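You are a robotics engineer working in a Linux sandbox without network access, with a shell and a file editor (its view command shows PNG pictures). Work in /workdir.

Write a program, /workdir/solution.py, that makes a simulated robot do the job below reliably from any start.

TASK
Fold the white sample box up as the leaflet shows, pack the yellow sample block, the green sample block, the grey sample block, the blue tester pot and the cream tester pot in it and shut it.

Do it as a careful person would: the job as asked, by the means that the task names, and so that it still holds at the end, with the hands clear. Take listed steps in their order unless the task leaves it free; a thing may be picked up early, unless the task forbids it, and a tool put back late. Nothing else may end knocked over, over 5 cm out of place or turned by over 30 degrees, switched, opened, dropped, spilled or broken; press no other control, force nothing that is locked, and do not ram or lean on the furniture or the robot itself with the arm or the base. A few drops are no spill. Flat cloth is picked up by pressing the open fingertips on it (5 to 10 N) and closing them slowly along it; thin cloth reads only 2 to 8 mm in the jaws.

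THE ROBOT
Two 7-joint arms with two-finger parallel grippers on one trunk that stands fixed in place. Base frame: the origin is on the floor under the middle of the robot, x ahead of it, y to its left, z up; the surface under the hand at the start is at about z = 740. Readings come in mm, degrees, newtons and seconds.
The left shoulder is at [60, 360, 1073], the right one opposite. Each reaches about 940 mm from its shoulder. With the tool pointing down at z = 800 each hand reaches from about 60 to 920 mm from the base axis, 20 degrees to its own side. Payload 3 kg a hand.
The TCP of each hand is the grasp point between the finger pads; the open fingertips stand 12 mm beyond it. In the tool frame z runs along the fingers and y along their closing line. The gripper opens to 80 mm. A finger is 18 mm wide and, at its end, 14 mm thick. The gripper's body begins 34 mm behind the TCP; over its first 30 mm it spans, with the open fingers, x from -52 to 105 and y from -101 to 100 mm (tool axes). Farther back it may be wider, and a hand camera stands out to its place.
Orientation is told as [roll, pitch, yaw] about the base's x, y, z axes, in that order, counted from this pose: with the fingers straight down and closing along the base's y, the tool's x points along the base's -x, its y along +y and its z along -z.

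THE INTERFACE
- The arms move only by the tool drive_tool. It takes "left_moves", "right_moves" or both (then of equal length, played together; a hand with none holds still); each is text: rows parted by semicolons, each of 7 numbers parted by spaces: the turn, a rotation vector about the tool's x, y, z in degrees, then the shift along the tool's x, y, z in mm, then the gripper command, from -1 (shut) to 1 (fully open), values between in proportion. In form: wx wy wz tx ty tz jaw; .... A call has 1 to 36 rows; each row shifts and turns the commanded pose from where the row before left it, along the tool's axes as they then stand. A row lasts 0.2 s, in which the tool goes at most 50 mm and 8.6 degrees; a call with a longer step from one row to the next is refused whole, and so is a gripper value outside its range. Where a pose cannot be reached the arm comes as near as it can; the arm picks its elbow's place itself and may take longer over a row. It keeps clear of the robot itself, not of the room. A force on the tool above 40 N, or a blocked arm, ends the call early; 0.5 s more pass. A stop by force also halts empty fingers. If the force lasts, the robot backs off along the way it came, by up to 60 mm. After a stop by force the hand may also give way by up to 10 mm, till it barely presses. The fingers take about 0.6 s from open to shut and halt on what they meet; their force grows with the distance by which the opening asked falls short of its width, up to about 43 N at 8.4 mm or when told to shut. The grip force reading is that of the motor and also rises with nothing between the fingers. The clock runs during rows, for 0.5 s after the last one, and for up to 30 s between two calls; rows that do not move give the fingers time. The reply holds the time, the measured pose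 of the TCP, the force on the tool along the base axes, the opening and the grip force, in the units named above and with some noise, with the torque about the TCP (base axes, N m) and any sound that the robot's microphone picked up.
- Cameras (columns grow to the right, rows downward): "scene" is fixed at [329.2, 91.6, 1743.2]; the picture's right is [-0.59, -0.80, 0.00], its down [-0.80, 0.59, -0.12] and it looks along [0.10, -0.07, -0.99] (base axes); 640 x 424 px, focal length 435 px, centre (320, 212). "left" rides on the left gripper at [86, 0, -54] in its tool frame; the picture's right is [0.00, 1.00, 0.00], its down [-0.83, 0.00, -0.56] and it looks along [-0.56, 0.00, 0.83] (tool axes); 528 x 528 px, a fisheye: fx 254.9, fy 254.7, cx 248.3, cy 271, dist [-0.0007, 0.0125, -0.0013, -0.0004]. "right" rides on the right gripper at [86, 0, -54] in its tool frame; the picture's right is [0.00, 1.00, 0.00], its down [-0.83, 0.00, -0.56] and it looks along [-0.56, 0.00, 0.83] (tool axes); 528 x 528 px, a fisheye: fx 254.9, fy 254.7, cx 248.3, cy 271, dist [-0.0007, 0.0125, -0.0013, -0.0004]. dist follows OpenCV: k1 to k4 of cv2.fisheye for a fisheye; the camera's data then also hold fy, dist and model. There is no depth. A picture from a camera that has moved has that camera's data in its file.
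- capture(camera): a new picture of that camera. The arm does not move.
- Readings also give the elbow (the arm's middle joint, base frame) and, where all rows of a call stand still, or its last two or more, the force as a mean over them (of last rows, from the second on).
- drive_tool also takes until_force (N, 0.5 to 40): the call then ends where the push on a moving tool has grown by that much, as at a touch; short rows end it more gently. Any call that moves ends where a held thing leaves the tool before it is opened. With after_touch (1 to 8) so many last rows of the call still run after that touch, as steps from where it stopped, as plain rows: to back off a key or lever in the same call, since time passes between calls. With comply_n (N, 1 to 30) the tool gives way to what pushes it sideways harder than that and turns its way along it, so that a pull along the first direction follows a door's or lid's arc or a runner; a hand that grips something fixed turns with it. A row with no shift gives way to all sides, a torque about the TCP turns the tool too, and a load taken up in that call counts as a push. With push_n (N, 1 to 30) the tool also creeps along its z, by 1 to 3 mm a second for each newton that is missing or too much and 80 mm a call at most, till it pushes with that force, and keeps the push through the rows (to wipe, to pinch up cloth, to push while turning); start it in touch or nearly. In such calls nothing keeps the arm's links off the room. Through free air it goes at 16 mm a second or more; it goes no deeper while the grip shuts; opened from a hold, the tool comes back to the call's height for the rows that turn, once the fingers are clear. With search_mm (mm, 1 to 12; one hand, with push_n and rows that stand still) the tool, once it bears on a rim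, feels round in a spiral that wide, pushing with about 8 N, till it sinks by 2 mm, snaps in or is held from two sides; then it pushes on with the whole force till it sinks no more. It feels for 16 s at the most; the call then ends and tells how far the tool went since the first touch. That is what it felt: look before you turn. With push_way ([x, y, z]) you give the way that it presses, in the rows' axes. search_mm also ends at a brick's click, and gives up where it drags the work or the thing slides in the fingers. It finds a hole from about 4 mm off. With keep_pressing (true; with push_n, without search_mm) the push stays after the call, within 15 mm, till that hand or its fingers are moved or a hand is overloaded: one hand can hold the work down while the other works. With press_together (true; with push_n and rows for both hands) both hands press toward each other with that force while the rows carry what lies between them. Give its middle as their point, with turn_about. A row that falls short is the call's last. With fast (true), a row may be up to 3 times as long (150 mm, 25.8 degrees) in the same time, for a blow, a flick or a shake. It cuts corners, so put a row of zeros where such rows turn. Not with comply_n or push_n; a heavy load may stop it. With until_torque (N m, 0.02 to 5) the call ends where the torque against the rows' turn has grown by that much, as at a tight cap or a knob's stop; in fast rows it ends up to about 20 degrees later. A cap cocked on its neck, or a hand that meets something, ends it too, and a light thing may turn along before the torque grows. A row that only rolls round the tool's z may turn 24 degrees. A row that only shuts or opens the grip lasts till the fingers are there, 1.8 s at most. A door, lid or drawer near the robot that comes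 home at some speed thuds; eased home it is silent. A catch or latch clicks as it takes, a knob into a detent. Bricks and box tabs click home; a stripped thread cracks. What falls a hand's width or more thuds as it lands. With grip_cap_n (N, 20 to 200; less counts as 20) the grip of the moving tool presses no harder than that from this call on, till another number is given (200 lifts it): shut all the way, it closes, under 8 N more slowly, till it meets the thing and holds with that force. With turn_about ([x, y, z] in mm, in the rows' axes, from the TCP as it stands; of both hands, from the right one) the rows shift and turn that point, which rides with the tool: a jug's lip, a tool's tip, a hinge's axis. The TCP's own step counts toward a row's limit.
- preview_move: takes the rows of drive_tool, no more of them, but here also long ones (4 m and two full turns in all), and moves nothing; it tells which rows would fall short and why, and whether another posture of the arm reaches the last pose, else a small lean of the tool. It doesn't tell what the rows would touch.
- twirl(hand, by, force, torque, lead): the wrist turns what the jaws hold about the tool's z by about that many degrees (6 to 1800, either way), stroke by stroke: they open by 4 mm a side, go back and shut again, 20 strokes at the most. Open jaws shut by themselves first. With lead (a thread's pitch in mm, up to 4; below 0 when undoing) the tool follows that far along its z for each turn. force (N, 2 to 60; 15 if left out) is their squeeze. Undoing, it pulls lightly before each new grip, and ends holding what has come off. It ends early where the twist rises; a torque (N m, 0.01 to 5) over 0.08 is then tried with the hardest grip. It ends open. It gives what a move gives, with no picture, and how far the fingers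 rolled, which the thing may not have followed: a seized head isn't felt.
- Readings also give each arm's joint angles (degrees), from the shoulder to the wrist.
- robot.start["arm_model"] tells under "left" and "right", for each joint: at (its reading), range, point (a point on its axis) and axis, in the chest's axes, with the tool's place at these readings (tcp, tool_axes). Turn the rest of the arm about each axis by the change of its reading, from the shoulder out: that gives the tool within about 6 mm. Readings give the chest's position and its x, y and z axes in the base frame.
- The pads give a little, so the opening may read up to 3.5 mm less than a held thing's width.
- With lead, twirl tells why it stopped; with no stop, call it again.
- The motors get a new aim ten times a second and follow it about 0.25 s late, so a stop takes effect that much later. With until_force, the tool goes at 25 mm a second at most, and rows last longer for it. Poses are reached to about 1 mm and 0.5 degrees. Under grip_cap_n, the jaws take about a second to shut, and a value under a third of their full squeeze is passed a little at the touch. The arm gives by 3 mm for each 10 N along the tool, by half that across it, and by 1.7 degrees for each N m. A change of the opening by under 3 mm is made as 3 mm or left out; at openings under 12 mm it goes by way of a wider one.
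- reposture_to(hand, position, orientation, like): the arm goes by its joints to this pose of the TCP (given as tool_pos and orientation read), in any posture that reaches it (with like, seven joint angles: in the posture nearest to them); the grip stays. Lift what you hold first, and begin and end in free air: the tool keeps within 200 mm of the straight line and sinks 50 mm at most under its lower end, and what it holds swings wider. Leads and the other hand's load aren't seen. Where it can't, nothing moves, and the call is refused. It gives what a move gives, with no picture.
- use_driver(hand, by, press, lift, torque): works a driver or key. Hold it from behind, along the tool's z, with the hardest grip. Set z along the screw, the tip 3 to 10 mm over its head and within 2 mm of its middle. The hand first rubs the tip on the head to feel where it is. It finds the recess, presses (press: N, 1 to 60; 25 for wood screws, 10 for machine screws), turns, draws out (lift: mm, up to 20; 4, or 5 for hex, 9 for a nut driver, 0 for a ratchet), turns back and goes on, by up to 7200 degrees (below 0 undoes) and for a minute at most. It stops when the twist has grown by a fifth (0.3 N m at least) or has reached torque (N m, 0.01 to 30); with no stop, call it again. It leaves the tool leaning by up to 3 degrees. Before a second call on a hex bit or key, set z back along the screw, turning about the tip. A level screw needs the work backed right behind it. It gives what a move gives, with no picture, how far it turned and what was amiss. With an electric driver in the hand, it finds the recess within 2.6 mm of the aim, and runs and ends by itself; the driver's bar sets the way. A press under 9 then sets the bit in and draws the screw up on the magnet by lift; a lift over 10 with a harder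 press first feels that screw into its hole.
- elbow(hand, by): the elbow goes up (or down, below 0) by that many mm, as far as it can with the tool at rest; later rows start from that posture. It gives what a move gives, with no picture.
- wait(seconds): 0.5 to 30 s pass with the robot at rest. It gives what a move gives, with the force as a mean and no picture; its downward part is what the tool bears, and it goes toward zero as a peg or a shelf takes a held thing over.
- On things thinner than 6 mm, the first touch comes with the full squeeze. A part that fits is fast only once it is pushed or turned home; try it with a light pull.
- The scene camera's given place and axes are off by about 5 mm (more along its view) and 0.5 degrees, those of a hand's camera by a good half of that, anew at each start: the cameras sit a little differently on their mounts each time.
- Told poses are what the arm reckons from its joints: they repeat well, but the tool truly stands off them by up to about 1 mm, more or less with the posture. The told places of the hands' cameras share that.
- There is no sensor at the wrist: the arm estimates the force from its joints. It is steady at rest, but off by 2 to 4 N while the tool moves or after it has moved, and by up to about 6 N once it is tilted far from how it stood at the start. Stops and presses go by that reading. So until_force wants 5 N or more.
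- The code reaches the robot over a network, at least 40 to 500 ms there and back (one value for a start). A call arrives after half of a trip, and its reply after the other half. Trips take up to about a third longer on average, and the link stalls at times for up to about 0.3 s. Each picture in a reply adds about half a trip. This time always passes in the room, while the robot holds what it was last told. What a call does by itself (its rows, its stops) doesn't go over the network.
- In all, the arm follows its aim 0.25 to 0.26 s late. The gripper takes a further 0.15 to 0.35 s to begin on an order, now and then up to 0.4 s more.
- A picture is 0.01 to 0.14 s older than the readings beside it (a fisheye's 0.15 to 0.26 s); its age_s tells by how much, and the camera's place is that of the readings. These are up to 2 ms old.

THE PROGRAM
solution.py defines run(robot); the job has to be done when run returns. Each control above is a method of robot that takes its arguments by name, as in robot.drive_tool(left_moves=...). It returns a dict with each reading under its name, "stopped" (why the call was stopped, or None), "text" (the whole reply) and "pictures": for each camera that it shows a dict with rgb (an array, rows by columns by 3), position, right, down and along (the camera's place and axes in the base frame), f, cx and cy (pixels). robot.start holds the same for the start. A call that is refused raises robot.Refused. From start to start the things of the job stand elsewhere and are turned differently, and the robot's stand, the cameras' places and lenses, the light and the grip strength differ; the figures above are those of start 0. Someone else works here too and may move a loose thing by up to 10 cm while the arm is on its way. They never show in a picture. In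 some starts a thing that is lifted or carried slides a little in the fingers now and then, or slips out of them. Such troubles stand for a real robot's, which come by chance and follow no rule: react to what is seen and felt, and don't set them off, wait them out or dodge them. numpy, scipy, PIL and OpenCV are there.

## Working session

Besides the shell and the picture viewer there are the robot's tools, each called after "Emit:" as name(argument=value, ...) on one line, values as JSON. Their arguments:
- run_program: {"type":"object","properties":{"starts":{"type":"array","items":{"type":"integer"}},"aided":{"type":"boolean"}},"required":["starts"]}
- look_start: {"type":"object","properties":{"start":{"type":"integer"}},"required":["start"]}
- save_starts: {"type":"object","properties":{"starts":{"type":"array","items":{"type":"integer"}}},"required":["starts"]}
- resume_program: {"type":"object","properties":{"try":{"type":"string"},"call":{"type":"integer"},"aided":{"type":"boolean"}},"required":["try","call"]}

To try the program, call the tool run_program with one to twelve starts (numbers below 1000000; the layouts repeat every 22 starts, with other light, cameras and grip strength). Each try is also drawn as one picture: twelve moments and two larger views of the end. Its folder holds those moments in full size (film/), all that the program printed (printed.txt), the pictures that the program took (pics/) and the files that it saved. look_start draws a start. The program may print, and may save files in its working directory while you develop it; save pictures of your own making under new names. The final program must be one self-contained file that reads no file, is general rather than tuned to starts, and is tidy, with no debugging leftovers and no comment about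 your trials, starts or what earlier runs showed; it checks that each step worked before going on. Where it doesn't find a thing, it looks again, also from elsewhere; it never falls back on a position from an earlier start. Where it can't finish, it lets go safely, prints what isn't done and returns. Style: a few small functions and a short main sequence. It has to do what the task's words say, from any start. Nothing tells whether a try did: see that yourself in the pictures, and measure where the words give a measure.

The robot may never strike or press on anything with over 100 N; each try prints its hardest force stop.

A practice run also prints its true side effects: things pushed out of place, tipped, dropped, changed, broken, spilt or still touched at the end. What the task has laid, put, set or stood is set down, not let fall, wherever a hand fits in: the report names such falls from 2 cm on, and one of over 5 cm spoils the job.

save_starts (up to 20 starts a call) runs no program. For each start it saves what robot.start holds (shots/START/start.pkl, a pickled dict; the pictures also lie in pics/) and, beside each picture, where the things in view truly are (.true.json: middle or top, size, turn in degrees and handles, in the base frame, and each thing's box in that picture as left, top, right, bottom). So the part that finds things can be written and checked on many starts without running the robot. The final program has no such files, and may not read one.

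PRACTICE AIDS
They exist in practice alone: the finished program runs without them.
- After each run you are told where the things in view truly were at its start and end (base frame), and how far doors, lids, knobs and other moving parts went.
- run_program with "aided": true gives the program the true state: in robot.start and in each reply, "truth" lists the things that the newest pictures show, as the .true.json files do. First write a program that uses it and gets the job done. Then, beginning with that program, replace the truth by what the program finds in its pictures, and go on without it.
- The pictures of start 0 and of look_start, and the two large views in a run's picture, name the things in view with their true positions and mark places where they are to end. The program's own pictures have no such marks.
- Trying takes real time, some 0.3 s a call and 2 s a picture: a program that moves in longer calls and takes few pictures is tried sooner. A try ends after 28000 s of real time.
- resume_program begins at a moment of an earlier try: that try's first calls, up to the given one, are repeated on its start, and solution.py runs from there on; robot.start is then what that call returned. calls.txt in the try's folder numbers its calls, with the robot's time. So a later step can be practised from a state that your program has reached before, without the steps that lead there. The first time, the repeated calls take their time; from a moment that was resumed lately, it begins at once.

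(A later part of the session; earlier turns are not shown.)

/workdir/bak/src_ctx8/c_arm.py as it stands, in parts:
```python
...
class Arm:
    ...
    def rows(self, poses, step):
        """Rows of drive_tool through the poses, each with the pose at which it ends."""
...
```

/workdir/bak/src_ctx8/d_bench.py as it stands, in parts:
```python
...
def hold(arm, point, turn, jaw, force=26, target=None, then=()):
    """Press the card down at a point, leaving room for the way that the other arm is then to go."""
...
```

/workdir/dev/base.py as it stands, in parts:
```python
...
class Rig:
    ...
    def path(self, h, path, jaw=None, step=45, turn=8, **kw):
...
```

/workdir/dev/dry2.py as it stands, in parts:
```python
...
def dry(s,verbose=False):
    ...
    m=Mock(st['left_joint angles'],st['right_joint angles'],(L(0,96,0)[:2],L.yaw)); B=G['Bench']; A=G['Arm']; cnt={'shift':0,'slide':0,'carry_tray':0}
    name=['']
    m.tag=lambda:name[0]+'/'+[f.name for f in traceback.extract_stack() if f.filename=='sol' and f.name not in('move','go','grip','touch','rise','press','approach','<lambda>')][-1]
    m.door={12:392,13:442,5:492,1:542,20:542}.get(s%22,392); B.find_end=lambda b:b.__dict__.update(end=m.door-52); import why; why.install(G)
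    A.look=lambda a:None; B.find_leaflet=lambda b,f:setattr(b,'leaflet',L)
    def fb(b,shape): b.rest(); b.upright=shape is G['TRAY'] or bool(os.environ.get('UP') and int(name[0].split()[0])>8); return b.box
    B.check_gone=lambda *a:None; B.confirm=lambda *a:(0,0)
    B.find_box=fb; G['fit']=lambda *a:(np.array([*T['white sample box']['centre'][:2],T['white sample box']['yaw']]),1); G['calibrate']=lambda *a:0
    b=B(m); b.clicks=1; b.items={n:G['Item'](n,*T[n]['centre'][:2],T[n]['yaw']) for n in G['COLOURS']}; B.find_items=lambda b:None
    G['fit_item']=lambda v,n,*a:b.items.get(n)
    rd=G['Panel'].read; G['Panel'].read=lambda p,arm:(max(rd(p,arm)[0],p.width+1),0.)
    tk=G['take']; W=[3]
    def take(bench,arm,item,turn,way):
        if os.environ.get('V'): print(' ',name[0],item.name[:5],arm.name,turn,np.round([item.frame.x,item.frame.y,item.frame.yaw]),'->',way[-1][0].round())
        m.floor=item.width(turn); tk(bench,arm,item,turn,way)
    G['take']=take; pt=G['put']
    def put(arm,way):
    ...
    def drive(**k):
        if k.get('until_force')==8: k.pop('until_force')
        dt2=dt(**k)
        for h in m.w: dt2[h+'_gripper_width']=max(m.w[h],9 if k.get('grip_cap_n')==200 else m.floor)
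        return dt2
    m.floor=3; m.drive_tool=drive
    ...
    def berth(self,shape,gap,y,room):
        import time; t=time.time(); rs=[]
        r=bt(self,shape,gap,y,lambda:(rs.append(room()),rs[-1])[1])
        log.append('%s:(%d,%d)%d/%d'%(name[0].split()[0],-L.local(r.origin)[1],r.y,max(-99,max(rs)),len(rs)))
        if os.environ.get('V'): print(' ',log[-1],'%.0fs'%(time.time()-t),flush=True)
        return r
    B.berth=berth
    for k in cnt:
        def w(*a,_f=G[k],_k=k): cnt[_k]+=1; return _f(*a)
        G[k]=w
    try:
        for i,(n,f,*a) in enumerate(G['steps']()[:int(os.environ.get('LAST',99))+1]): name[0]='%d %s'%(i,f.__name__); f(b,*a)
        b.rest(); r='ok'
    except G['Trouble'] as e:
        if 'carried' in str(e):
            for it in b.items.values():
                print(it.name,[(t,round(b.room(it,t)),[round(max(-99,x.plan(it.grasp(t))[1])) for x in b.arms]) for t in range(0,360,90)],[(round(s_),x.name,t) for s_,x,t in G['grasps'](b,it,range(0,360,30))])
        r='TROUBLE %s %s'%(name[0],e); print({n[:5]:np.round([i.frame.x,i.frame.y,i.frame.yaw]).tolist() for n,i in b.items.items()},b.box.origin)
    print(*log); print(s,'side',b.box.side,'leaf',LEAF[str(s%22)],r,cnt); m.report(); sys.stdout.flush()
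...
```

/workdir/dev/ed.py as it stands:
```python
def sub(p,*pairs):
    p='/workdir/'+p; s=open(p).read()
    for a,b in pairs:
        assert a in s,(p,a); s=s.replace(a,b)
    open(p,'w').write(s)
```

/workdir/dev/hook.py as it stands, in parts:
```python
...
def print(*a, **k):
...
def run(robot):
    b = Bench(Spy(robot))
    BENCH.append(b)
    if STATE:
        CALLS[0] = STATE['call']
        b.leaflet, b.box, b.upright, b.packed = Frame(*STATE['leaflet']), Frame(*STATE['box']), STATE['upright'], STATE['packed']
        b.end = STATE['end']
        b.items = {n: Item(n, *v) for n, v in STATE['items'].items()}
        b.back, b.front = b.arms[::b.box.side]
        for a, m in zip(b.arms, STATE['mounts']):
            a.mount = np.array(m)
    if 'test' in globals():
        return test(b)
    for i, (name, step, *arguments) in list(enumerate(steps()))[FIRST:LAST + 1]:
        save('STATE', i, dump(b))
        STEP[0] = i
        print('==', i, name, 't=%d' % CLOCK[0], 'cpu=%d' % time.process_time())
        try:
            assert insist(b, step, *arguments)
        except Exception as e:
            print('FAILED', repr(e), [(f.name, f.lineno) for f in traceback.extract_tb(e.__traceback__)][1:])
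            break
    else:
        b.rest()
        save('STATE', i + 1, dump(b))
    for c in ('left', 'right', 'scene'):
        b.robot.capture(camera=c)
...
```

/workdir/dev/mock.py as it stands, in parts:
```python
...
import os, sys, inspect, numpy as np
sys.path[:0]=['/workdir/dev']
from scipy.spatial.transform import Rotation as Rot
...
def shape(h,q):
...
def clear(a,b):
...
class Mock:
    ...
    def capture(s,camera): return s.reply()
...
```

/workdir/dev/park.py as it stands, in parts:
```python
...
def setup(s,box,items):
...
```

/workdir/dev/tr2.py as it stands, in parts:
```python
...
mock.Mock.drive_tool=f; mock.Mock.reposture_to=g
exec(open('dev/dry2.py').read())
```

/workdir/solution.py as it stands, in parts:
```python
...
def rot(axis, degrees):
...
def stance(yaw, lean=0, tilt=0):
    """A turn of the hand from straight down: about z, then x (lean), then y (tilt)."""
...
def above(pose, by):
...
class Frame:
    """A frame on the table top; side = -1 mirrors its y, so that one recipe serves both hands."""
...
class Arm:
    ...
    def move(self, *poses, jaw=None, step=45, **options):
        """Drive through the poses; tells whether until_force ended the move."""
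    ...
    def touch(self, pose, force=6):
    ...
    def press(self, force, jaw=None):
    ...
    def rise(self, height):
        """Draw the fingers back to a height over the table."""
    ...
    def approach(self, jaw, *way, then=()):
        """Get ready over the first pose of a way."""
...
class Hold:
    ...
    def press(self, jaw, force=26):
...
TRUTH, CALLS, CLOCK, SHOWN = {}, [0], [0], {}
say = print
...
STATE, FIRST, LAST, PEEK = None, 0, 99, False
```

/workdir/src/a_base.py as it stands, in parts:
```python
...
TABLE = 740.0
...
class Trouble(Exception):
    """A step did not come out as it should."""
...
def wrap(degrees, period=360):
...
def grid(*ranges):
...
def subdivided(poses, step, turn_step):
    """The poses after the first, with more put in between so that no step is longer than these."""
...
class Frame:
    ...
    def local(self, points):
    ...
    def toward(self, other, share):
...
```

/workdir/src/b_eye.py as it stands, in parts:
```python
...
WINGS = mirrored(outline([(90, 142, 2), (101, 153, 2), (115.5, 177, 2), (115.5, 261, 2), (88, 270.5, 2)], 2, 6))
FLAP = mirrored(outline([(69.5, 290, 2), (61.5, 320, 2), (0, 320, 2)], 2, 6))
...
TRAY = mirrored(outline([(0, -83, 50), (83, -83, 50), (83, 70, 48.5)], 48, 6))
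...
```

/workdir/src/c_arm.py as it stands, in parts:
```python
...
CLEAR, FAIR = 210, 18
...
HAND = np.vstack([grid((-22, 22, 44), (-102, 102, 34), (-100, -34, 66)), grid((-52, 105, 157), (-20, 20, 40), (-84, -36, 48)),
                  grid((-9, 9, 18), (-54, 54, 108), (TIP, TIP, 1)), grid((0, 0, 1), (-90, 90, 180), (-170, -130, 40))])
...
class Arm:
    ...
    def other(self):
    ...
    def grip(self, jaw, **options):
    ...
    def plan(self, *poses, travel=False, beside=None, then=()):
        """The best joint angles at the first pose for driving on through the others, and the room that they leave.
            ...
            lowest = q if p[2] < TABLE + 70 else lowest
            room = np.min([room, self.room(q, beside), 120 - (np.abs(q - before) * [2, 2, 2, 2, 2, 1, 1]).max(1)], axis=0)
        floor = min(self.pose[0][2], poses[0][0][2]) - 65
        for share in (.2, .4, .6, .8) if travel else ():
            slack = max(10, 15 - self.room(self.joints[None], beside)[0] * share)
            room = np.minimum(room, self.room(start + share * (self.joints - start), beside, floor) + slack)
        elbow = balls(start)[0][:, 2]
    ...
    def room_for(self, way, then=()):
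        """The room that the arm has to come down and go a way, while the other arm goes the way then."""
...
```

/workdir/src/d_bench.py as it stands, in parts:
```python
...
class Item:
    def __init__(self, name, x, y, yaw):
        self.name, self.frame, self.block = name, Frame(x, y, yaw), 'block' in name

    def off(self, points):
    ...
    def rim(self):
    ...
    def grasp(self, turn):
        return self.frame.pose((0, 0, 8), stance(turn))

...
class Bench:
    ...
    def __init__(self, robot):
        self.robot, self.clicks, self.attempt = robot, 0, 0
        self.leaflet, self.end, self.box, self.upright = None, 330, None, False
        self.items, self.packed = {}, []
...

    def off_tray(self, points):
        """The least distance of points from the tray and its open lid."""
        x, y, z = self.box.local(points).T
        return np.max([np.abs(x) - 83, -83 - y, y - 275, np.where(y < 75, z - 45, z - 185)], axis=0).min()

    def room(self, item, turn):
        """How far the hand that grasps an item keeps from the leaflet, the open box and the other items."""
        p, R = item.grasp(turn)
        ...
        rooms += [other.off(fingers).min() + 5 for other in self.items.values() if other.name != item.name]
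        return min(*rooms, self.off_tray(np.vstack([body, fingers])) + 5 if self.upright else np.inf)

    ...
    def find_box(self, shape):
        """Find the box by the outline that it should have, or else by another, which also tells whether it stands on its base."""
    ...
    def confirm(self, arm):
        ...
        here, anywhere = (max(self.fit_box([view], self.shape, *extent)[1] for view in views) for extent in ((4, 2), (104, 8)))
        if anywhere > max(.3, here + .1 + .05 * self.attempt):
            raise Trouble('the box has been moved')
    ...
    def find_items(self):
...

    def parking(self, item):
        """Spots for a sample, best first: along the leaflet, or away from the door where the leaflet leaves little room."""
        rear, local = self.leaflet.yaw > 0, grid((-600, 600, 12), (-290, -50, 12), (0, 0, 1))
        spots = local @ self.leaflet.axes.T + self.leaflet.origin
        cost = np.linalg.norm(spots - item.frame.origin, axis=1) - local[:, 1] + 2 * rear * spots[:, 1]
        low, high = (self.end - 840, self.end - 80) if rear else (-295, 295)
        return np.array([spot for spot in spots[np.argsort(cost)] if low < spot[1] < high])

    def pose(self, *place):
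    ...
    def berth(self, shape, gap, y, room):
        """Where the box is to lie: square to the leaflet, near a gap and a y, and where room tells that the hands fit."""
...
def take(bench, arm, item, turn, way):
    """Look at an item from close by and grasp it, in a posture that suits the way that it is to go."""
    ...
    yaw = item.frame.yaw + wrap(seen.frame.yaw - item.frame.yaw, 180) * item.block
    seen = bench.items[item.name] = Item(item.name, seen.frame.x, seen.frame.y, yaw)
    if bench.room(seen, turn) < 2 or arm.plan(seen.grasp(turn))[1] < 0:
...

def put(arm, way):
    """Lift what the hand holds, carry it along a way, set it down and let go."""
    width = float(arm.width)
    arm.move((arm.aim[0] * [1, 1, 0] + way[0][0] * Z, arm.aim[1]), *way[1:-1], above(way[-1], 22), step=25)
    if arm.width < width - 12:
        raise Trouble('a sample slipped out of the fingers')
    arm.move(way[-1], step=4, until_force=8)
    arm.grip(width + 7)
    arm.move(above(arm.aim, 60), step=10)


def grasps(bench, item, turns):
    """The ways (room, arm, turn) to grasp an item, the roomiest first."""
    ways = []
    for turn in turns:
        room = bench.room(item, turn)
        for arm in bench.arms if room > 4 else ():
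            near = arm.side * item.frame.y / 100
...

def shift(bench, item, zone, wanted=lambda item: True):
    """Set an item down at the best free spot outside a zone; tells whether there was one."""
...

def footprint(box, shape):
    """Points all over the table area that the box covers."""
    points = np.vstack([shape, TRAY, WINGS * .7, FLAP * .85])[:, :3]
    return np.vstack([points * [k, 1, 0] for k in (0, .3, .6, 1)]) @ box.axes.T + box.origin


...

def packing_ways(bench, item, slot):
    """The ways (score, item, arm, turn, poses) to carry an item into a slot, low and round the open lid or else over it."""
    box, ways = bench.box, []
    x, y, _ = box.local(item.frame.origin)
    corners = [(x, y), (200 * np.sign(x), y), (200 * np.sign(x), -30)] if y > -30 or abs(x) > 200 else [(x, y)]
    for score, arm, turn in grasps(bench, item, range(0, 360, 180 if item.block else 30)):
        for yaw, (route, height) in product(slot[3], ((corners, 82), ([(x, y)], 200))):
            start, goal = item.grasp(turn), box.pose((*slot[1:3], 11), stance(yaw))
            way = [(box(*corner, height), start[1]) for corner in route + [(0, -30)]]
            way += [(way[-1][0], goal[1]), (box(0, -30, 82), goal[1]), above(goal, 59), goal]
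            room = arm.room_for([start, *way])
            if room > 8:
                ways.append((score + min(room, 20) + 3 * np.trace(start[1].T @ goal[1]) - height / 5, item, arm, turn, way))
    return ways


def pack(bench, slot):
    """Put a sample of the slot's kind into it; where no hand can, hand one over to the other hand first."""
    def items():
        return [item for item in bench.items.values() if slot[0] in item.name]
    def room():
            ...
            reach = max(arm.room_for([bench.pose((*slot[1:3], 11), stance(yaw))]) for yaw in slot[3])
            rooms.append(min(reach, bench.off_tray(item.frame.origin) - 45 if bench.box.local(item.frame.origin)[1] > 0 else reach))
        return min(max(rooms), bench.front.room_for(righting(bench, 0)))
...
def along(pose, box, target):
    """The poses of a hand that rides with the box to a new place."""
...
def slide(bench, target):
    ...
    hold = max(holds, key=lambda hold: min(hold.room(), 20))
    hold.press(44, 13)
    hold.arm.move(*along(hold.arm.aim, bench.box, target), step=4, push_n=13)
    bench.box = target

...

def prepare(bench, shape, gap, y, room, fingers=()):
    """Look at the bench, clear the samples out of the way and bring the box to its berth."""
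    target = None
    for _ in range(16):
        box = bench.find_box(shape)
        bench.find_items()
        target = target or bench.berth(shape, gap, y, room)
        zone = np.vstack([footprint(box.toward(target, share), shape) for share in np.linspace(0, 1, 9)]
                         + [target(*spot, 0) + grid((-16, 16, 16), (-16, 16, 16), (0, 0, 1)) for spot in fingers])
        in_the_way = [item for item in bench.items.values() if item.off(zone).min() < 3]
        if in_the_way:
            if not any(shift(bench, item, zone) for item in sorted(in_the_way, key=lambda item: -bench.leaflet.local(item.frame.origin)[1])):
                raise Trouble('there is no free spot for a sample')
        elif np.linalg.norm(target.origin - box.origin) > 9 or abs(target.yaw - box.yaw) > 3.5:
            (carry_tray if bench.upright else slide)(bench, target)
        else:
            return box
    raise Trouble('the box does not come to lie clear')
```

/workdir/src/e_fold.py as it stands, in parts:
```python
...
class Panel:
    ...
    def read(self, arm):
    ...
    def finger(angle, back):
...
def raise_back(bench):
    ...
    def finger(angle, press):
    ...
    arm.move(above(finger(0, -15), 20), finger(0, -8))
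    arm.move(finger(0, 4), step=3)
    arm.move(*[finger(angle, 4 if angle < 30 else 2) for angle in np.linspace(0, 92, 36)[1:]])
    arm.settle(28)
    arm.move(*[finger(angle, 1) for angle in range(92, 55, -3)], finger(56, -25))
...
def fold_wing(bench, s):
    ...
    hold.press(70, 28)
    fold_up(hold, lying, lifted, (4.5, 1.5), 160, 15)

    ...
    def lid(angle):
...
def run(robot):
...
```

View /workdir/runs/073_start1/film.png

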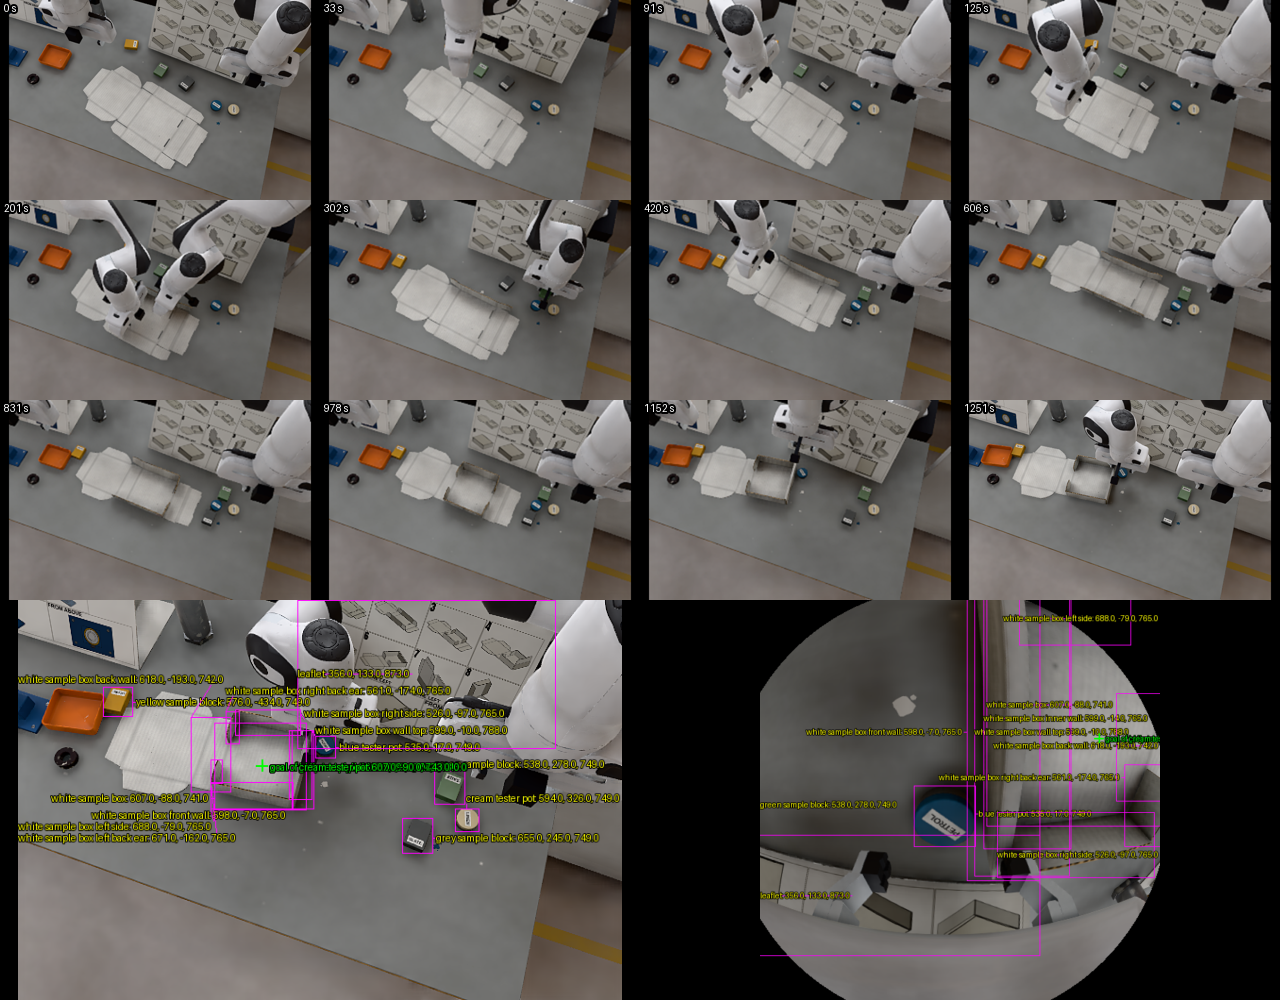

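```bash
cd /workdir && for s in 20 13; do ./pr 73 $s | awk '/^==/{p=($2>=12)} p' | sed -E 's/  +/ /g' | grep call | cut -c1-190 | head -3; done; grep -E '^(66[5-9]|67[0-9]|68[0-9]) ' runs/073_start20/replies.txt | grep -E 'scoop|overb|stands' | cut -c1-110; grep -E '^(71[0-9]|72[0-9]|73[0-5]) ' runs/073_start20/replies.txt | grep -E 'scoop|overb' | cut -c1-110|tail -9; ls runs/073_start20/pics | tail -12 | head -8
```

```text
 call 936 box [ 621.9 -165.6 3.9] 4:0.52 4:0.91 104:0.55 104:0.91 8:0.58 120:0.58 8:0.58 120:0.58 8:0.14 120:0.34 (-1.1 -12.6 -0.1)
 call 949 box [ 622.6 -165.6 4.1] 4:0.10 4:-0.15 104:0.66 104:0.46 8:0.58 120:0.58 8:0.58 120:0.58 8:0.14 120:0.36 (-0.4 -12.6 0.1) rlw=88
 call 962 box [ 622.9 -165.2 4.1] 4:0.08 4:-0.16 104:0.63 104:0.46 8:0.59 120:0.59 8:0.59 120:0.59 8:0.14 120:0.35 (-0.1 -12.2 0.1)
 call 1547 box [ 616.6 -266.2 3.1] 4:0.59 4:0.97 104:0.60 104:0.97 8:0.96 120:0.96 (-0.4 -14.2 -0.9)
 call 1560 box [ 616.6 -266.4 3.1] 4:0.17 4:-0.19 104:0.68 104:0.57 8:0.96 120:0.96 (-0.4 -14.4 -0.9) rlw=88
 call 1573 box [ 619. -266.2 3.5] 4:0.15 4:-0.19 104:0.68 104:0.55 8:0.96 120:0.96 (2.0 -14.2 -0.5)
670 scoop:906 F(10.1 148.7 3.1) w70.7 f[-11 -7 29] B(-137.4 245.5 8.5) w0.0 f[0 1 -2] 
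671 scoop:907 F(10.1 148.7 3.1) w70.7 f[-10 -6 28] B(-136.3 245.7 3.3) w0.0 f[-2 1 6] 
672 scoop:910 F(10.1 148.7 3.1) w70.7 f[-9 -6 28] B(-128.9 245.5 3.3) w0.0 f[-9 4 5] 
673 scoop:910 F(10.1 148.7 3.1) w70.7 f[-9 -6 27] B(-128.9 245.5 3.4) w0.0 f[-12 5 7] 
674 scoop:925 F(12.3 149.0 3.0) w70.7 f[-6 -3 28] B(-115.1 246.0 29.7) w0.0 f[0 0 -1] 
675 scoop:927 F(12.3 149.0 3.0) w70.7 f[-6 -3 28] B(-137.6 245.4 34.4) w0.0 f[-1 0 -2] 
677 overbend:934 F(10.1 148.7 3.0) w70.7 f[-5 -4 28] B(-137.3 245.7 6.2) w0.0 f[-1 0 -1] 
678 overbend:935 F(13.4 148.2 3.1) w70.2 f[3 -3 29] B(-65.0 245.7 14.2) w0.0 f[-1 1 -2] 
680 overbend:937 F(13.3 148.3 3.1) w70.2 f[3 -3 28] B(-106.5 245.5 54.7) w0.0 f[0 0 -2] 
681 stands:943 F(13.3 148.3 3.1) w70.2 f[2 -3 29] B(-80.2 254.3 55.8) w0.0 f[0 -2 0] 
682 stands:944 F(13.3 148.3 3.1) w70.2 f[3 -3 29] B(-80.4 254.1 55.8) w44.2 f[0 1 -1] 
683 stands:945 F(13.3 148.3 3.1) w70.2 f[3 -3 29] B(-81.2 253.6 25.8) w44.2 f[0 1 1] 
684 stands:946 F(13.3 148.3 3.1) w70.2 f[3 -3 29] B(-81.1 254.2 25.7) w0.0 f[1 1 -2] 
685 stands:948 F(13.3 148.3 3.1) w70.2 f[3 -3 29] B(-81.5 254.2 26.1) w26.0 f[1 1 0] 
686 stands:949 F(13.3 148.3 3.1) w70.2 f[3 -3 28] B(-81.3 254.2 55.6) w26.0 f[-3 1 -2] 
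687 stands:950 F(13.3 148.3 3.1) w70.2 f[3 -3 29] B(-80.8 253.7 55.7) w0.0 f[0 2 -2] 
722 scoop:907 F(9.5 147.7 2.9) w70.7 f[-12 -7 28] B(-135.9 246.7 3.1) w0.0 f[-4 1 3] 
723 scoop:910 F(9.5 147.7 2.9) w70.7 f[-11 -7 28] B(-129.1 247.2 3.4) w0.0 f[-13 3 8] 
724 scoop:910 F(10.1 147.7 3.1) w70.7 f[-9 -6 27] B(-128.6 247.3 3.4) w0.0 f[-16 4 8] 
725 scoop:910 F(10.1 147.7 3.1) w70.7 f[-9 -6 27] B(-128.6 247.3 3.4) w0.0 f[-15 4 8] 
726 scoop:925 F(11.3 147.7 3.0) w70.7 f[-6 -5 27] B(-116.4 247.3 26.5) w0.0 f[-6 0 -3] 
727 scoop:927 F(11.3 147.7 3.0) w70.7 f[-6 -4 26] B(-136.4 247.2 33.8) w0.0 f[-1 0 -2] 
729 overbend:934 F(9.2 147.6 3.0) w70.7 f[-6 -5 27] B(-137.1 246.9 5.0) w0.0 f[-2 -1 1] 
730 overbend:935 F(9.4 147.7 2.9) w70.7 f[-5 -4 28] B(-66.0 246.5 15.6) w0.0 f[-6 1 2] 
732 overbend:937 F(9.5 147.7 2.9) w70.7 f[-6 -4 28] B(-105.7 247.0 55.1) w0.0 f[-2 1 -2] 
949_left.json
949_left.png
951_right.json
951_right.png
955_right.json
955_right.png
957_left.json
957_left.png
```

```bash
cd /workdir && grep '^STATE 2 ' runs/073_start5/states.txt | cut -c1-520; cat > /tmp/t2.py <<'E'
import sys,json; sys.path[:0]=['.','dev']
from park import *
S=json.loads([l for l in open('runs/073_start5/states.txt') if l.startswith('STATE 2 ')][-1].split(' ',2)[2])
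G,b=setup(5,S['box'],[(610,-349,98),(677,-376,8),S['items']['grey sample block'],(618,-399,46),(552,295,-170)]); b.leaflet=G['Frame'](*S['leaflet']); it=b.items['grey sample block']
for sc,arm,t in G['grasps'](b,it,[t for t in range(0,360,15) if abs(G['wrap'](t,90))<20])[:4]:
    print(round(sc),arm.name,t,round(b.room(it,t)),round(arm.plan(it.grasp(t))[1]),round(arm.room_for([it.grasp(t)])),[round(arm.room_for([it.frame.pose((0,0,8),G['stance'](t)@G['rot'](G['Y'],k))])) for k in (-12,-6,6,12)])
E
python3 /tmp/t2.py
```

```text
STATE 2 {"call": 814, "leaflet": [502.44, 45.81, 98.29, 1], "end": 440.0, "box": [770.51, 24.85, 4.84, 1], "upright": false, "packed": [], "clicks": 0, "items": {"yellow sample block": [609.9, -349.86, 98.45], "green sample block": [709.15, -229.24, 281.17], "grey sample block": [568.51, 17.55, 363.76], "blue tester pot": [639.6, -140.53, 3.65], "cream tester pot": [584.0, 251.57, -1.04]}, "mounts": [[1.79, -0.01, 9.78, -1.09, -1.39, 1.26], [4.06, -2.49, -6.87, -0.04, -0.82, -2.14]]}
12 left 180 32 11 8 [46, 26, -8, -23]
0 right 180 32 0 0 [19, 23, -22, -41]
-3 left 165 30 12 8 [36, 27, -8, -22]
-3 left 195 31 12 9 [43, 29, -6, -19]
```

```bash
cd /workdir && ./mk 73:5 1 && cat >> solution.py <<'E'

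def test(b):
    def true():
        b.robot.capture(camera='scene'); b.robot.capture(camera='right')
        t = TRUTH['white sample box']
        return Frame(*t['centre'][:2], t['yaw'])
    b.box = true()
    arm = b.back
    arm.approach(80, b.pose((0, 150, 2), stance(-90)))
    sign = -1
    for jaw, force, n in ((80, 13, 10), (80, 13, 4), (80, 13, 2), (80, 22, 10), (80, 22, 4), (80, 8, 4), (56, 13, 4), (56, 22, 4)):
        out = []
        for kind in 'ty':
            spot = b.pose((0, 150, 2), stance(-90))
            arm.move(above(spot, 7), above(spot, 7), jaw=jaw)
            arm.touch(above(spot, -6))
            arm.press(force)
            p, R = arm.aim
            way = [(p + (40 * sign * k / n * Y if kind == 't' else 0), rot(Z, 8 * sign * k / n * (kind == 'y')) @ R) for k in range(1, n + 1)]
            arm.move(*way, push_n=force)
            arm.rise(25)
            old, b.box = b.box, true()
            out.append(np.round([*(b.box(0, 150, 0) - old(0, 150, 0))[:2], b.box.yaw - old.yaw], 0).tolist())
        say(jaw, force, n, sign, *out)
        sign = -sign
E
```

```text
resume 073_start5 call 40
```

Emit:
resume_program(try="073_start5", call=110, aided=true)

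```text
start 5: the program ran to its end; ended at 351 s after 132 calls; force stops 0; side effects: sample box lid is still touched; picture: runs/074_start5/film.png
truly, at the start (base frame, mm): white sample box middle [734.0, 27.0, 741.0], turned 0.0 degrees; yellow sample block middle [583.0, -51.0, 751.0], turned 71.0 degrees; white sample box inside top [734.0, 28.0, 743.0], turned 0.0 degrees; green sample block middle [710.0, -228.0, 749.0], turned -80.0 degrees; grey sample block middle [569.0, 22.0, 749.0], turned 0.0 degrees; blue tester pot middle [587.0, 103.0, 751.0], turned 147.0 degrees; cream tester pot middle [622.0, 237.0, 752.0], turned -9.0 degrees; white sample box left lid wing middle [638.0, 234.0, 741.0], turned to -0.0 degrees (shut 90.0, open 0.0); white sample box lid middle [733.0, 232.0, 741.0], turned to 0.0 degrees (shut 90.0, open 0.0); white sample box lid flap middle [732.0, 327.0, 741.0], turned to 0.0 degrees (shut 90.0, open 0.0); white sample box left back ear middle [628.0, 131.0, 741.0], turned to 0.0 degrees (shut 90.0, open 0.0); white sample box left front ear middle [629.0, -81.0, 741.0], turned to 0.0 degrees (shut 90.0, open 0.0); white sample box inner wall middle [735.0, -132.0, 741.0], turned to -0.0 degrees (shut 90.0, open 0.0); white sample box back wall middle [733.0, 132.0, 741.0], turned to 0.0 degrees (shut 90.0, open 0.0); white sample box wall top middle [735.0, -106.0, 741.0], turned to -0.0 degrees (shut 90.0, open 0.0); sprayer pump barrel middle [396.0, -393.0, 815.0], turned 120.0 degrees
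truly, at the end (base frame, mm): white sample box middle [762.0, 21.0, 742.0], turned 4.0 degrees; yellow sample block middle [610.0, -349.0, 749.0], turned 98.0 degrees; white sample box inside top [762.0, 23.0, 743.0], turned 4.0 degrees; green sample block middle [710.0, -228.0, 749.0], turned -80.0 degrees; grey sample block middle [569.0, 22.0, 749.0], turned 0.0 degrees; blue tester pot middle [624.0, -166.0, 749.0], turned 161.0 degrees; cream tester pot middle [583.0, 251.0, 749.0], turned -11.0 degrees; white sample box back wall middle [755.0, 126.0, 741.0], turned to -0.0 degrees (shut 90.0, open 0.0); white sample box lid middle [748.0, 226.0, 741.0], turned to 0.0 degrees (shut 90.0, open 0.0); white sample box right lid wing middle [843.0, 235.0, 742.0], turned to 0.1 degrees (shut 90.0, open 0.0); white sample box left lid wing middle [653.0, 222.0, 742.0], turned to 0.1 degrees (shut 90.0, open 0.0); white sample box right back ear middle [860.0, 133.0, 742.0], turned to 0.0 degrees (shut 90.0, open 0.0); white sample box left back ear middle [650.0, 118.0, 742.0], turned to 0.1 degrees (shut 90.0, open 0.0); white sample box lid flap middle [742.0, 321.0, 742.0], turned to 0.1 degrees (shut 90.0, open 0.0); white sample box right side middle [867.0, 28.0, 742.0], turned to 0.0 degrees (shut 90.0, open 0.0); white sample box left side middle [657.0, 14.0, 742.0], turned to 0.0 degrees (shut 90.0, open 0.0)
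truly, parts that move: white sample box left lid wing turns from 90 (shut) to 0 (open) degrees: -0 at the start, -0 to 0.1 on the way, 0.1 at the end; white sample box lid turns from 90 (shut) to 0 (open) degrees: 0 at the start, 0 to 0 on the way, 0 at the end; white sample box lid flap turns from 90 (shut) to 0 (open) degrees: 0 at the start, 0 to 0.1 on the way, 0.1 at the end; white sample box left back ear turns from 90 (shut) to 0 (open) degrees: 0 at the start, 0 to 0.1 on the way, 0.1 at the end; white sample box left front ear turns from 90 (shut) to 0 (open) degrees: 0 at the start, 0 to 0 on the way, 0 at the end; white sample box inner wall turns from 90 (shut) to 0 (open) degrees: -0 at the start, -0 to -0 on the way, -0 at the end; white sample box back wall turns from 90 (shut) to 0 (open) degrees: 0 at the start, -0.1 to 0 on the way, -0 at the end; white sample box wall top turns from 90 (shut) to 0 (open) degrees: -0 at the start, -0 to -0 on the way, -0 at the end
80 13 10 -1 [1.0, -34.0, 0.0] [2.0, 1.0, -2.0]
80 13 4 1 [1.0, 32.0, 0.0] [0.0, -2.0, 3.0]
80 13 2 -1 [4.0, -31.0, -1.0] [1.0, 1.0, -1.0]
80 22 10 1 [2.0, 36.0, 0.0] [3.0, -3.0, 3.0]
80 22 4 -1 [2.0, -37.0, 0.0] [-1.0, 1.0, -1.0]
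80 8 4 1 [1.0, 29.0, 0.0] [2.0, -1.0, 2.0]
56 13 4 -1 [3.0, -34.0, 0.0] [-1.0, 1.0, 0.0]
56 22 4 1 [0.0, 36.0, 0.0] [-2.0, -1.0, 1.0]
```

```bash
cd /workdir && cat > /tmp/e4.py <<'E'
import sys; sys.path[:0]=['/workdir/dev']
from ed import sub
s=open('/workdir/src/d_bench.py').read()
old_shift=s[s.index('def shift('):s.index('def footprint(')]
old_prep=s[s.index('def prepare('):]
sub('src/d_bench.py',
("""    def __init__(self, name, x, y, yaw):
        self.name, self.frame, self.block = name, Frame(x, y, yaw), 'block' in name
""","""    \"\"\"A sample on the table; tilt is the lean of the fingers that are to grasp it.\"\"\"

    def __init__(self, name, x, y, yaw, tilt=0):
        self.name, self.frame, self.block, self.tilt = name, Frame(x, y, yaw), 'block' in name, tilt
"""),
("self.frame.pose((0, 0, 8), stance(turn))","self.frame.pose((0, 0, 8), stance(turn) @ rot(Y, self.tilt))"),
("self.leaflet, self.end, self.box, self.upright = None, 330, None, False","self.leaflet, self.end, self.box, self.tipped, self.upright = None, 330, None, False, False"),
("""    def off_tray(self, points):
        \"\"\"The least distance of points from the tray and its open lid.\"\"\"
        x, y, z = self.box.local(points).T
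        return np.max([np.abs(x) - 83, -83 - y, y - 275, np.where(y < 75, z - 45, z - 185)], axis=0).min()
""","""    def off_box(self, points):
        \"\"\"The least distance of points from those parts of the box that may stand up.\"\"\"
        x, y, z = self.box.local(points).T
        parts = ([(-83, 83, 45), (75, 275, 185)] if self.upright else [(-83, 115, 150), (115, 310, 40)] if self.tipped else
                 [(-83, 83, 48)] if self.clicks else [(-140, 135, 45)])
        return min(np.max([np.abs(x) - 83, first - y, y - last, z - top], axis=0).min() for first, last, top in parts)
"""),
("the leaflet, the open box and","the leaflet, the box and"),
("self.off_tray(np.vstack([body, fingers])) + 5 if self.upright else np.inf)","self.off_box(np.vstack([body, fingers])) + 5)"),
("bench.off_tray(item.frame.origin) - 45","bench.off_box(item.frame.origin) - 45"),
("if anywhere > max(.3, here + .1 + .05 * self.attempt):","if anywhere > max(.4 if len(self.shape) > 60 else .75, here + .1) + .05 * self.attempt:"),
("Item(item.name, seen.frame.x, seen.frame.y, yaw)","Item(item.name, seen.frame.x, seen.frame.y, yaw, item.tilt)"),
(old_shift,'''def lowest_way(bench, start, goal):
    """The way to carry a sample from one grasp to another, no higher than the box makes needful."""
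    load = np.vstack([HAND, grid((-30, 30, 30), (-30, 30, 30), (20, 20, 1))])
    for height in (45, 70, 200):
        way = [above(start, height), above(goal, height), goal]
        if min(bench.off_box(p + load @ R.T) for p, R in subdivided(way[:2], 25, 20)) > 5:
            break
    return way


def shift(bench, found, zone, wanted=lambda item: True):
    """Set an item down at the best free spot outside a zone; tells whether there was one."""
    zone = np.vstack([zone, *(other.rim() for other in bench.items.values() if other.name != found.name)])
    turns = [turn for turn in range(0, 360, 15) if abs(wrap(turn, 90)) < 20]
    ways = [(score - abs(item.tilt), arm, turn, item) for item in (Item(found.name, *found.frame.numbers, tilt) for tilt in (0, -10, 10))
            for score, arm, turn in grasps(bench, item, turns)]
    ways = sorted(ways, key=lambda way: -way[0])[:16]
    for ceiling, (_, arm, turn, item) in product((100, 300), ways[bench.attempt:] + ways[:bench.attempt]):
        start, square, spots = item.grasp(turn), turn - wrap(turn, 90) * item.block, bench.parking(item)
        least = min(10, arm.room_for([start]) - 2)
        while len(spots) and least > 2:
            options = [Item(item.name, *spots[0, :2], bench.leaflet.yaw + yaw - square, item.tilt) for yaw in (90, 0, 180, 270)]
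            options = [moved for moved in options if moved.off(zone).min() > 8 and bench.room(moved, square) > 10]
            for moved in sorted(options, key=lambda moved: abs(wrap(moved.frame.yaw + square - item.frame.yaw - turn)) // 60):
                way = lowest_way(bench, start, moved.grasp(square))
                if way[0][0][2] < TABLE + ceiling and arm.plan(way[-1])[1] > 18 and arm.room_for([start, *way]) > least and wanted(moved):
                    take(bench, arm, item, turn, way)
                    put(arm, way)
                    bench.items[item.name] = Item(item.name, *moved.frame.numbers)
                    return True
            spots = spots[np.linalg.norm(spots - spots[0], axis=1) > (40 if options else 0)]
    return False


'''),
("""    hold.press(44, 13)
    hold.arm.move(*along(hold.arm.aim, bench.box, target), step=4, push_n=13)
""","""    hold.press(60 if bench.tipped else 80, 16)
    hold.arm.move(*along(hold.arm.aim, bench.box, bench.box.toward(target, 1.08)), step=5, push_n=16)
"""),
(old_prep,'''def prepare(bench, shape, gap, y, room, fingers=()):
    """Look at the bench, clear the samples out of the way and bring the box to its berth, or near it where that will do."""
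    target, moves = None, 0
    for _ in range(14):
        box = bench.find_box(shape)
        bench.find_items()
        target = target or bench.berth(shape, gap, y, room)
        far, turn = np.linalg.norm(target.origin - box.origin), abs(target.yaw - box.yaw)
        if far < 5 and turn < 2 or far < 40 and turn < 6 and room() > FAIR - 5 * moves:
            target = box
        zone = np.vstack([footprint(box.toward(target, share), shape) for share in np.linspace(0, 1, 9)]
                         + [target(*spot, 0) + grid((-16, 16, 16), (-16, 16, 16), (0, 0, 1)) for spot in fingers])
        in_the_way = [item for item in bench.items.values() if item.off(zone).min() < 3]
        if in_the_way:
            if not any(shift(bench, item, zone) for item in sorted(in_the_way, key=lambda item: -bench.leaflet.local(item.frame.origin)[1])):
                raise Trouble('there is no free spot for a sample')
        elif target is box:
            return box
        else:
            (carry_tray if bench.upright else slide)(bench, target)
            moves += 1
    raise Trouble('the box does not come to lie clear')
'''))
sub('src/e_fold.py',("(4.5, 1.5), 160, 15)","(5, 1.5), 160, 15)"),
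("""    arm.move(finger(0, 4), step=3)
""","""    arm.move(finger(0, 4), step=3)
    bench.tipped = True
"""))
sub('dev/hook.py',("        b.end = STATE['end']\n","        b.end, b.clicks, b.tipped = STATE['end'], STATE['clicks'], FIRST > 8\n"))
sub('dev/dry2.py',("b=B(m); b.clicks=1;","b=B(m);"),("name[0]='%d %s'%(i,f.__name__); f(b,*a)","name[0]='%d %s'%(i,f.__name__); f(b,*a)"),
("        dt2=dt(**k)\n","        dt2=dt(**k)\n        if k.get('grip_cap_n')==200: dt2['text']='click'\n"))
E
python3 /tmp/e4.py; time ./dv 1 5 12 13 20 16
```

```text
Still running in the background as job /tmp/bash_jobs.1000/293291b24ca9 (pid 13849).
```

```bash
cd /workdir && cat /tmp/bash_jobs.1000/293291b24ca9/stdout | grep -v '^1:' | cut -c1-200; cat /tmp/bash_jobs.1000/293291b24ca9/stderr | tail -4; for s in 1 5 12 20; do grep -- '->' /tmp/dry$s.txt | awk '{printf "%s:%s:%s>%s,%s ", $1,$3,substr($4,1,1),$(NF-2),$(NF-1)}' | tr -d '[].'; echo; done
```

```text
1 side -1 leaf [452, 125, 85.0] ok {'shift': 9, 'slide': 7, 'carry_tray': 6}
 13 pack/put | lim 4 r3@rd19;
 16 pack/take | leaf 9 lbody@ld19;
5 side 1 leaf [502, 42, 98.0] ok {'shift': 7, 'slide': 8, 'carry_tray': 6}
 0 get_ready/tour | arm 11 plate/l7@rr398;
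 2 fold_side/scoop | arm 18 l6/plate@rd13;
13 side 1 leaf [445, 39, 92.0] ok {'shift': 8, 'slide': 6, 'carry_tray': 4}
 1 fold_side/rest | door 7 l@ld189;
 5 fold_ear/fold_ear | door 9 l@ld99;
 8 raise_back/take | door 2 l@ld178;
 8 raise_back/put | door 7 l@ld89;
 11 fold_wing/fold_up | door 8 l@lr209;
 12 set_upright/let_go | side -1 r@rd63;
 12 set_upright/rest | door 8 l@ld210;
 12 set_upright/carry_tray | side -13 r@rd42;
{'yello': [561.0, -145.0, 93.0], 'green': [572.0, 378.0, 165.0], 'grey ': [523.0, -340.0, 273.0], 'blue ': [518.0, -244.0, 168.0], 'cream': [513.0, 309.0, 183.0]} [611.52670442 -26.27892034 740. ]
20 side 1 leaf [447, 149, 93.0] TROUBLE 6 fold_ear there is no free spot for a sample {'shift': 5, 'slide': 2, 'carry_tray': 0}
16 side -1 leaf [733, -24, -94.0] ok {'shift': 2, 'slide': 2, 'carry_tray': 3}
 4 fold_ear/fold_ear | lim 4 l1@ld42;
 13 pack/carry_tray | lim 4 l1@ld42;

real	12m1.054s
user	22m57.295s
sys	0m5.240s
2:yello:r>545,-329 2:green:l>540,286 2:grey:l>657,240 3:yello:r>509,-350 7:grey:l>466,-286 8:blue:l>529,154 11:blue:l>471,-228 13:yello:r>531,-231 13:yello:l>697,67 14:cream:l>701,114 15:blue:r>682,123 16:green:l>539,129 16:green:l>655,125 17:grey:r>741,37 
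1:yello:r>607,-343 1:blue:l>627,-146 1:cream:l>577,125 2:grey:l>520,287 2:cream:l>576,307 2:blue:r>639,-399 2:green:r>666,-335 13:green:r>772,-100 14:blue:r>778,-146 15:cream:l>709,-82 16:yello:r>733,-160 17:grey:l>764,6 
1:grey:l>552,-48 2:yello:r>560,-447 2:green:r>626,-401 2:cream:l>524,239 2:grey:r>616,-499 8:blue:r>552,-387 10:green:r>632,-439 11:blue:r>522,81 13:yello:r>719,-160 
2:blue:l>518,-242 2:grey:r>523,-340 2:yello:l>561,-145 2:cream:l>513,309 
```

```bash
cd /workdir && cat > /tmp/e5.py <<'E'
import sys; sys.path[:0]=['/workdir/dev']
from ed import sub
sub('src/d_bench.py',
("""    points = np.vstack([shape, TRAY, WINGS * .7, FLAP * .85])[:, :3]
    return np.vstack([points * [k, 1, 0] for k in (0, .3, .6, 1)]) @ box.axes.T + box.origin
""","""    middle = grid((-81, 81, 27), (min(-83, *shape[:, 1]), 296, 16), (0, 0, 1))
    return np.vstack([middle, shape[:, :3] * [1, 1, 0]]) @ box.axes.T + box.origin
"""))
E
python3 /tmp/e5.py; (V=1 OMP_NUM_THREADS=1 timeout 560 python3 dev/dry2.py 20 > /tmp/dry20.txt 2>&1 &) ; V=1 OMP_NUM_THREADS=1 timeout 560 python3 -m cProfile -o /tmp/prof dev/dry2.py 12 > /tmp/dry12.txt 2>&1; tail -4 /tmp/dry12.txt | cut -c1-300; tail -3 /tmp/dry20.txt | cut -c1-300; python3 -c "
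import pstats; pstats.Stats('/tmp/prof').sort_stats('cumtime').print_stats(22)" | tail -26 | cut -c1-130
```

```text
  13:(247,-211)57/1 1s
  13 pack yello right 180 [ 560. -447. -172.] -> [ 719. -160.  763.]
      q [-59.  42.  44. 129. -59.  33.  22.] [-27.  64.  58.  89. -60.  62. -51.]
  14:(207,-137)24/30 7s
  16 pack yello left 90 [511. 345.  93.] -> [537. 312. 760.]
      q [  20.   27.  -15.  137.   18.   28. -188.] [  32.   19.  -24.  139.   41.   27. -116.]
  16:(209,-83)19/14 9sTraceback (most recent call last):
  File "<string>", line 2, in <module>
    import pstats; pstats.Stats('/tmp/prof').sort_stats('cumtime').print_stats(22)
                   ~~~~~~~~~~~~^^^^^^^^^^^^^
    self.init(arg)
    ~~~~~~~~~^^^^^
    self.load_stats(arg)
    ~~~~~~~~~~~~~~~^^^^^
    with open(arg, 'rb') as f:
         ~~~~^^^^^^^^^^^
FileNotFoundError: [Errno 2] No such file or directory: '/tmp/prof'
```

```bash
cd /workdir && grep -v '^      q' /tmp/dry20.txt | cut -c1-75 | paste -sd'|' | sed 's/  */ /g' | cut -c1-1500; cat > /tmp/t3.py <<'E'
import sys,cProfile,pstats,time; sys.path[:0]=['.','dev']
from park import *
G,b=setup(12,(660,-211,8,1),[(560,-447,-172),(632,-439,8),(616,-499,8),(522,81,8),(524,239,8)]); b.upright=True; b.clicks=1
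its=list(b.items.values())
def f():
    for it in its[:4]:
        t=time.time(); n=len(G['packing_ways'](b,it,G['SLOTS'][1 if 'pot' in it.name else 0])); print(it.name,n,time.time()-t)
cProfile.run('f()','/tmp/prof'); pstats.Stats('/tmp/prof').sort_stats('tottime').print_stats(9)
E
OMP_NUM_THREADS=1 python3 /tmp/t3.py | cut -c1-140 | grep -v '^$' | sed 's/.nix.store.*site-packages//'
```

```text
 1:(264,-25)30/3 5s| 2:(154,-26)18/1 2s| 2 fold_side blue left 105 [504. 32. 66.] -> [ 518. -242. 760.]| 2 fold_side grey right 0 [ 531. -108. 29.] -> [ 523. -340. 760.]| 2 fold_side yello left 90 [533. 152. 63.] -> [524. 321. 760.]| 2 fold_side cream left 0 [ 535. 237. -178.] -> [608. 326. 760.]| 3:(184,-6)30/1 1s| 4:(184,-6)30/1 2s| 5:(184,-6)32/1 1s| 6:(184,-6)19/1 4s| 6 fold_ear yello left 90 [524. 321. 93.] -> [511. 345. 760.]| 6 fold_ear cream left 105 [608. 326. 183.] -> [619. 350. 760.]| 7:(184,-6)32/1 1s| 8:(189,-171)30/1 1s| 9:(189,-171)33/1 1s| 10:(254,-170)20/3 5s| 11:(154,-171)31/1 1s| 11 fold_wing blue right 0 [ 518. -244. 168.] -> [ 520. -280. 760.]| 12:(194,-171)37/1 0s| 13:(249,-121)39/1 1s| 13 pack grey right 0 [ 523. -340. 273.] -> [708. -69. 763.]| 14:(249,-121)50/1 1s| 14 pack blue right 0 [ 520. -280. 93.] -> [ 711. -116. 763.]| 15:(209,-83)33/14 4s| 15 pack cream left 240 [619. 350. 78.] -> [ 671. -125. 763.]| 16:(209,-83)19/14 10s| 16 pack yello left 90 [511. 345. 93.] -> [537. 312. 760.]| 16:(209,-83)19/14 9s
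yellow sample block 4 3.073599338531494
green sample block 4 2.6315371990203857
grey sample block 0 0.0015001296997070312
blue tester pot 0 0.006365299224853516
Tue Dec 29 00:17:53 2026    /tmp/prof
         215499 function calls (215475 primitive calls) in 5.713 seconds
   Ordered by: internal time
   List reduced from 194 to 9 due to restriction <9>
   ncalls  tottime  percall  cumtime  percall filename:lineno(function)
     1236    2.698    0.002    2.698    0.002 {built-in method scipy.spatial._distance_pybind.cdist_euclidean}
     8998    0.785    0.000    0.785    0.000 {method 'reduce' of 'numpy.ufunc' objects}
      532    0.641    0.001    0.932    0.002 sol:254(balls)
      260    0.409    0.002    4.856    0.019 sol:350(room)
      200    0.201    0.001    0.514    0.003 sol:229(postures)
      474    0.120    0.000    0.235    0.000 sol:482(off_fixtures)
     3260    0.114    0.000    0.144    0.000 sol:29(rot)
     3192    0.081    0.000    0.136    0.000 
      750    0.061    0.000    0.065    0.000 
```

```bash
cd /workdir && cat > /tmp/e6.py <<'E'
import sys; sys.path[:0]=['/workdir/dev']
from ed import sub
s=open('/workdir/src/d_bench.py').read()
old=s[s.index('def packing_ways('):s.index('def pack(')]
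oldput=s[s.index('def put('):s.index('def grasps(')]
sub('src/c_arm.py',
("""max(1)], axis=0)
        floor =""","""max(1)], axis=0)
            if room.max() < -50:
                return None, -np.inf
            start, q, lowest, room = (rows[room > min(-5, room.max() - 15)] for rows in (start, q, lowest, room))
        floor ="""))
sub('src/d_bench.py',
("""    def parking(self, item):
        \"\"\"Spots for a sample, best first: along""","""    def parking(self, item, zone):
        \"\"\"Spots for a sample, best first: well off a zone, and along"""),
("""        cost = np.linalg.norm(spots - item.frame.origin, axis=1) - local[:, 1] + 2 * rear * spots[:, 1]
""","""        clear = cdist(spots[:, :2], zone[:, :2]).min(1)
        cost = np.linalg.norm(spots - item.frame.origin, axis=1) - local[:, 1] + 2 * rear * spots[:, 1] - 4 * np.minimum(clear, 70)
"""),
("        return np.array([spot for spot in spots[np.argsort(cost)] if low < spot[1] < high])\n",
 "        return spots[[k for k in np.argsort(cost) if low < spots[k, 1] < high and clear[k] > 28]]\n"),
("bench.parking(item)","bench.parking(item, zone)"),
(oldput,'''def put(arm, way):
    """Lift what the hand holds, carry it along a way, set it down and let go; where it finds no room, put it back."""
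    width, start = float(arm.width), arm.aim
    for route in (way, [above(way[-1], 60), *way[-2::-1], start]):
        arm.move((arm.aim[0] * [1, 1, 0] + route[0][0] * Z, arm.aim[1]), *route[1:-1], above(route[-1], 45), step=25)
        if arm.width < width - 12:
            raise Trouble('a sample slipped out of the fingers')
        arm.move(route[-1], step=4, until_force=8)
        if arm.pose[0][2] < route[-1][0][2] + 13:
            break
    arm.grip(width + 7)
    arm.move(above(arm.aim, 60), step=10)
    if route is not way:
        raise Trouble('a sample came down on something')


'''),
(old,'''def packing_ways(bench, item, slot):
    """Some ways (score, item, arm, turn, poses) to carry an item into a slot, low and round the open lid or else over it."""
    box, ways, (_, u, v, yaws) = bench.box, [], slot
    x, y, _ = box.local(item.frame.origin)
    corners = [(x, y), (200 * np.sign(x), y), (200 * np.sign(x), -30)] if y > -30 or abs(x) > 200 else [(x, y)]
    spread = min(6, 3 * bench.attempt) * (np.sign(u) * X if u else -Y)
    for (score, arm, turn), yaw in product(grasps(bench, item, range(0, 360, 180 if item.block else 30)), yaws):
        start, goal = item.grasp(turn), box.pose((u, v, 11) + spread, stance(yaw))
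        for route, height in ((corners, 82), ([(x, y)], 200)) if len(ways) < 6 and arm.plan(goal)[1] > 8 else ():
            way = [(box(*corner, height), start[1]) for corner in route + [(0, -30)]]
            way += [(way[-1][0], goal[1]), (box(0, -30, 82), goal[1]), above(goal, 59), goal]
            room = arm.room_for([start, *way])
            if room > 8:
                ways.append((score + min(room, 20) + 3 * np.trace(start[1].T @ goal[1]) - height / 5, item, arm, turn, way))
                break
    return ways


'''))
sub('dev/dry2.py',("def fb(b,shape):","import time\n    def fb(b,shape):"),("name[0]='%d %s'%(i,f.__name__); f(b,*a)","name[0]='%d %s'%(i,f.__name__); t0=time.time(); f(b,*a); log.append('[%ds]'%(time.time()-t0)) if time.time()-t0>25 else 0"))
E
python3 /tmp/e6.py; time ./dv 12 20
```

```text
1:(264,-25)30/3 2:(154,-26)18/1 3:(184,-6)30/1 4:(184,-6)30/1 5:(184,-6)32/1 6:(184,-6)19/1 7:(184,-6)32/1 8:(189,-171)30/1 9:(189,-171)33/1 10:(254,-170)20/3 11:(154,-171)31/1 12:(194,-171)37/1 13:(249,-121)39/1 14:(249,-121)50/1 15:(209,-83)33/14 16:(209,-83)19/14 16:(209,-83)19/14 [108s] 17:(229,-42)31/26 18:(189,-121)34/1
20 side 1 leaf [447, 149, 93.0] ok {'shift': 6, 'slide': 7, 'carry_tray': 5}
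 18 shut/rest | side 2 r@rd126;
real	8m20.093s
user	10m56.544s
sys	0m1.226s
```

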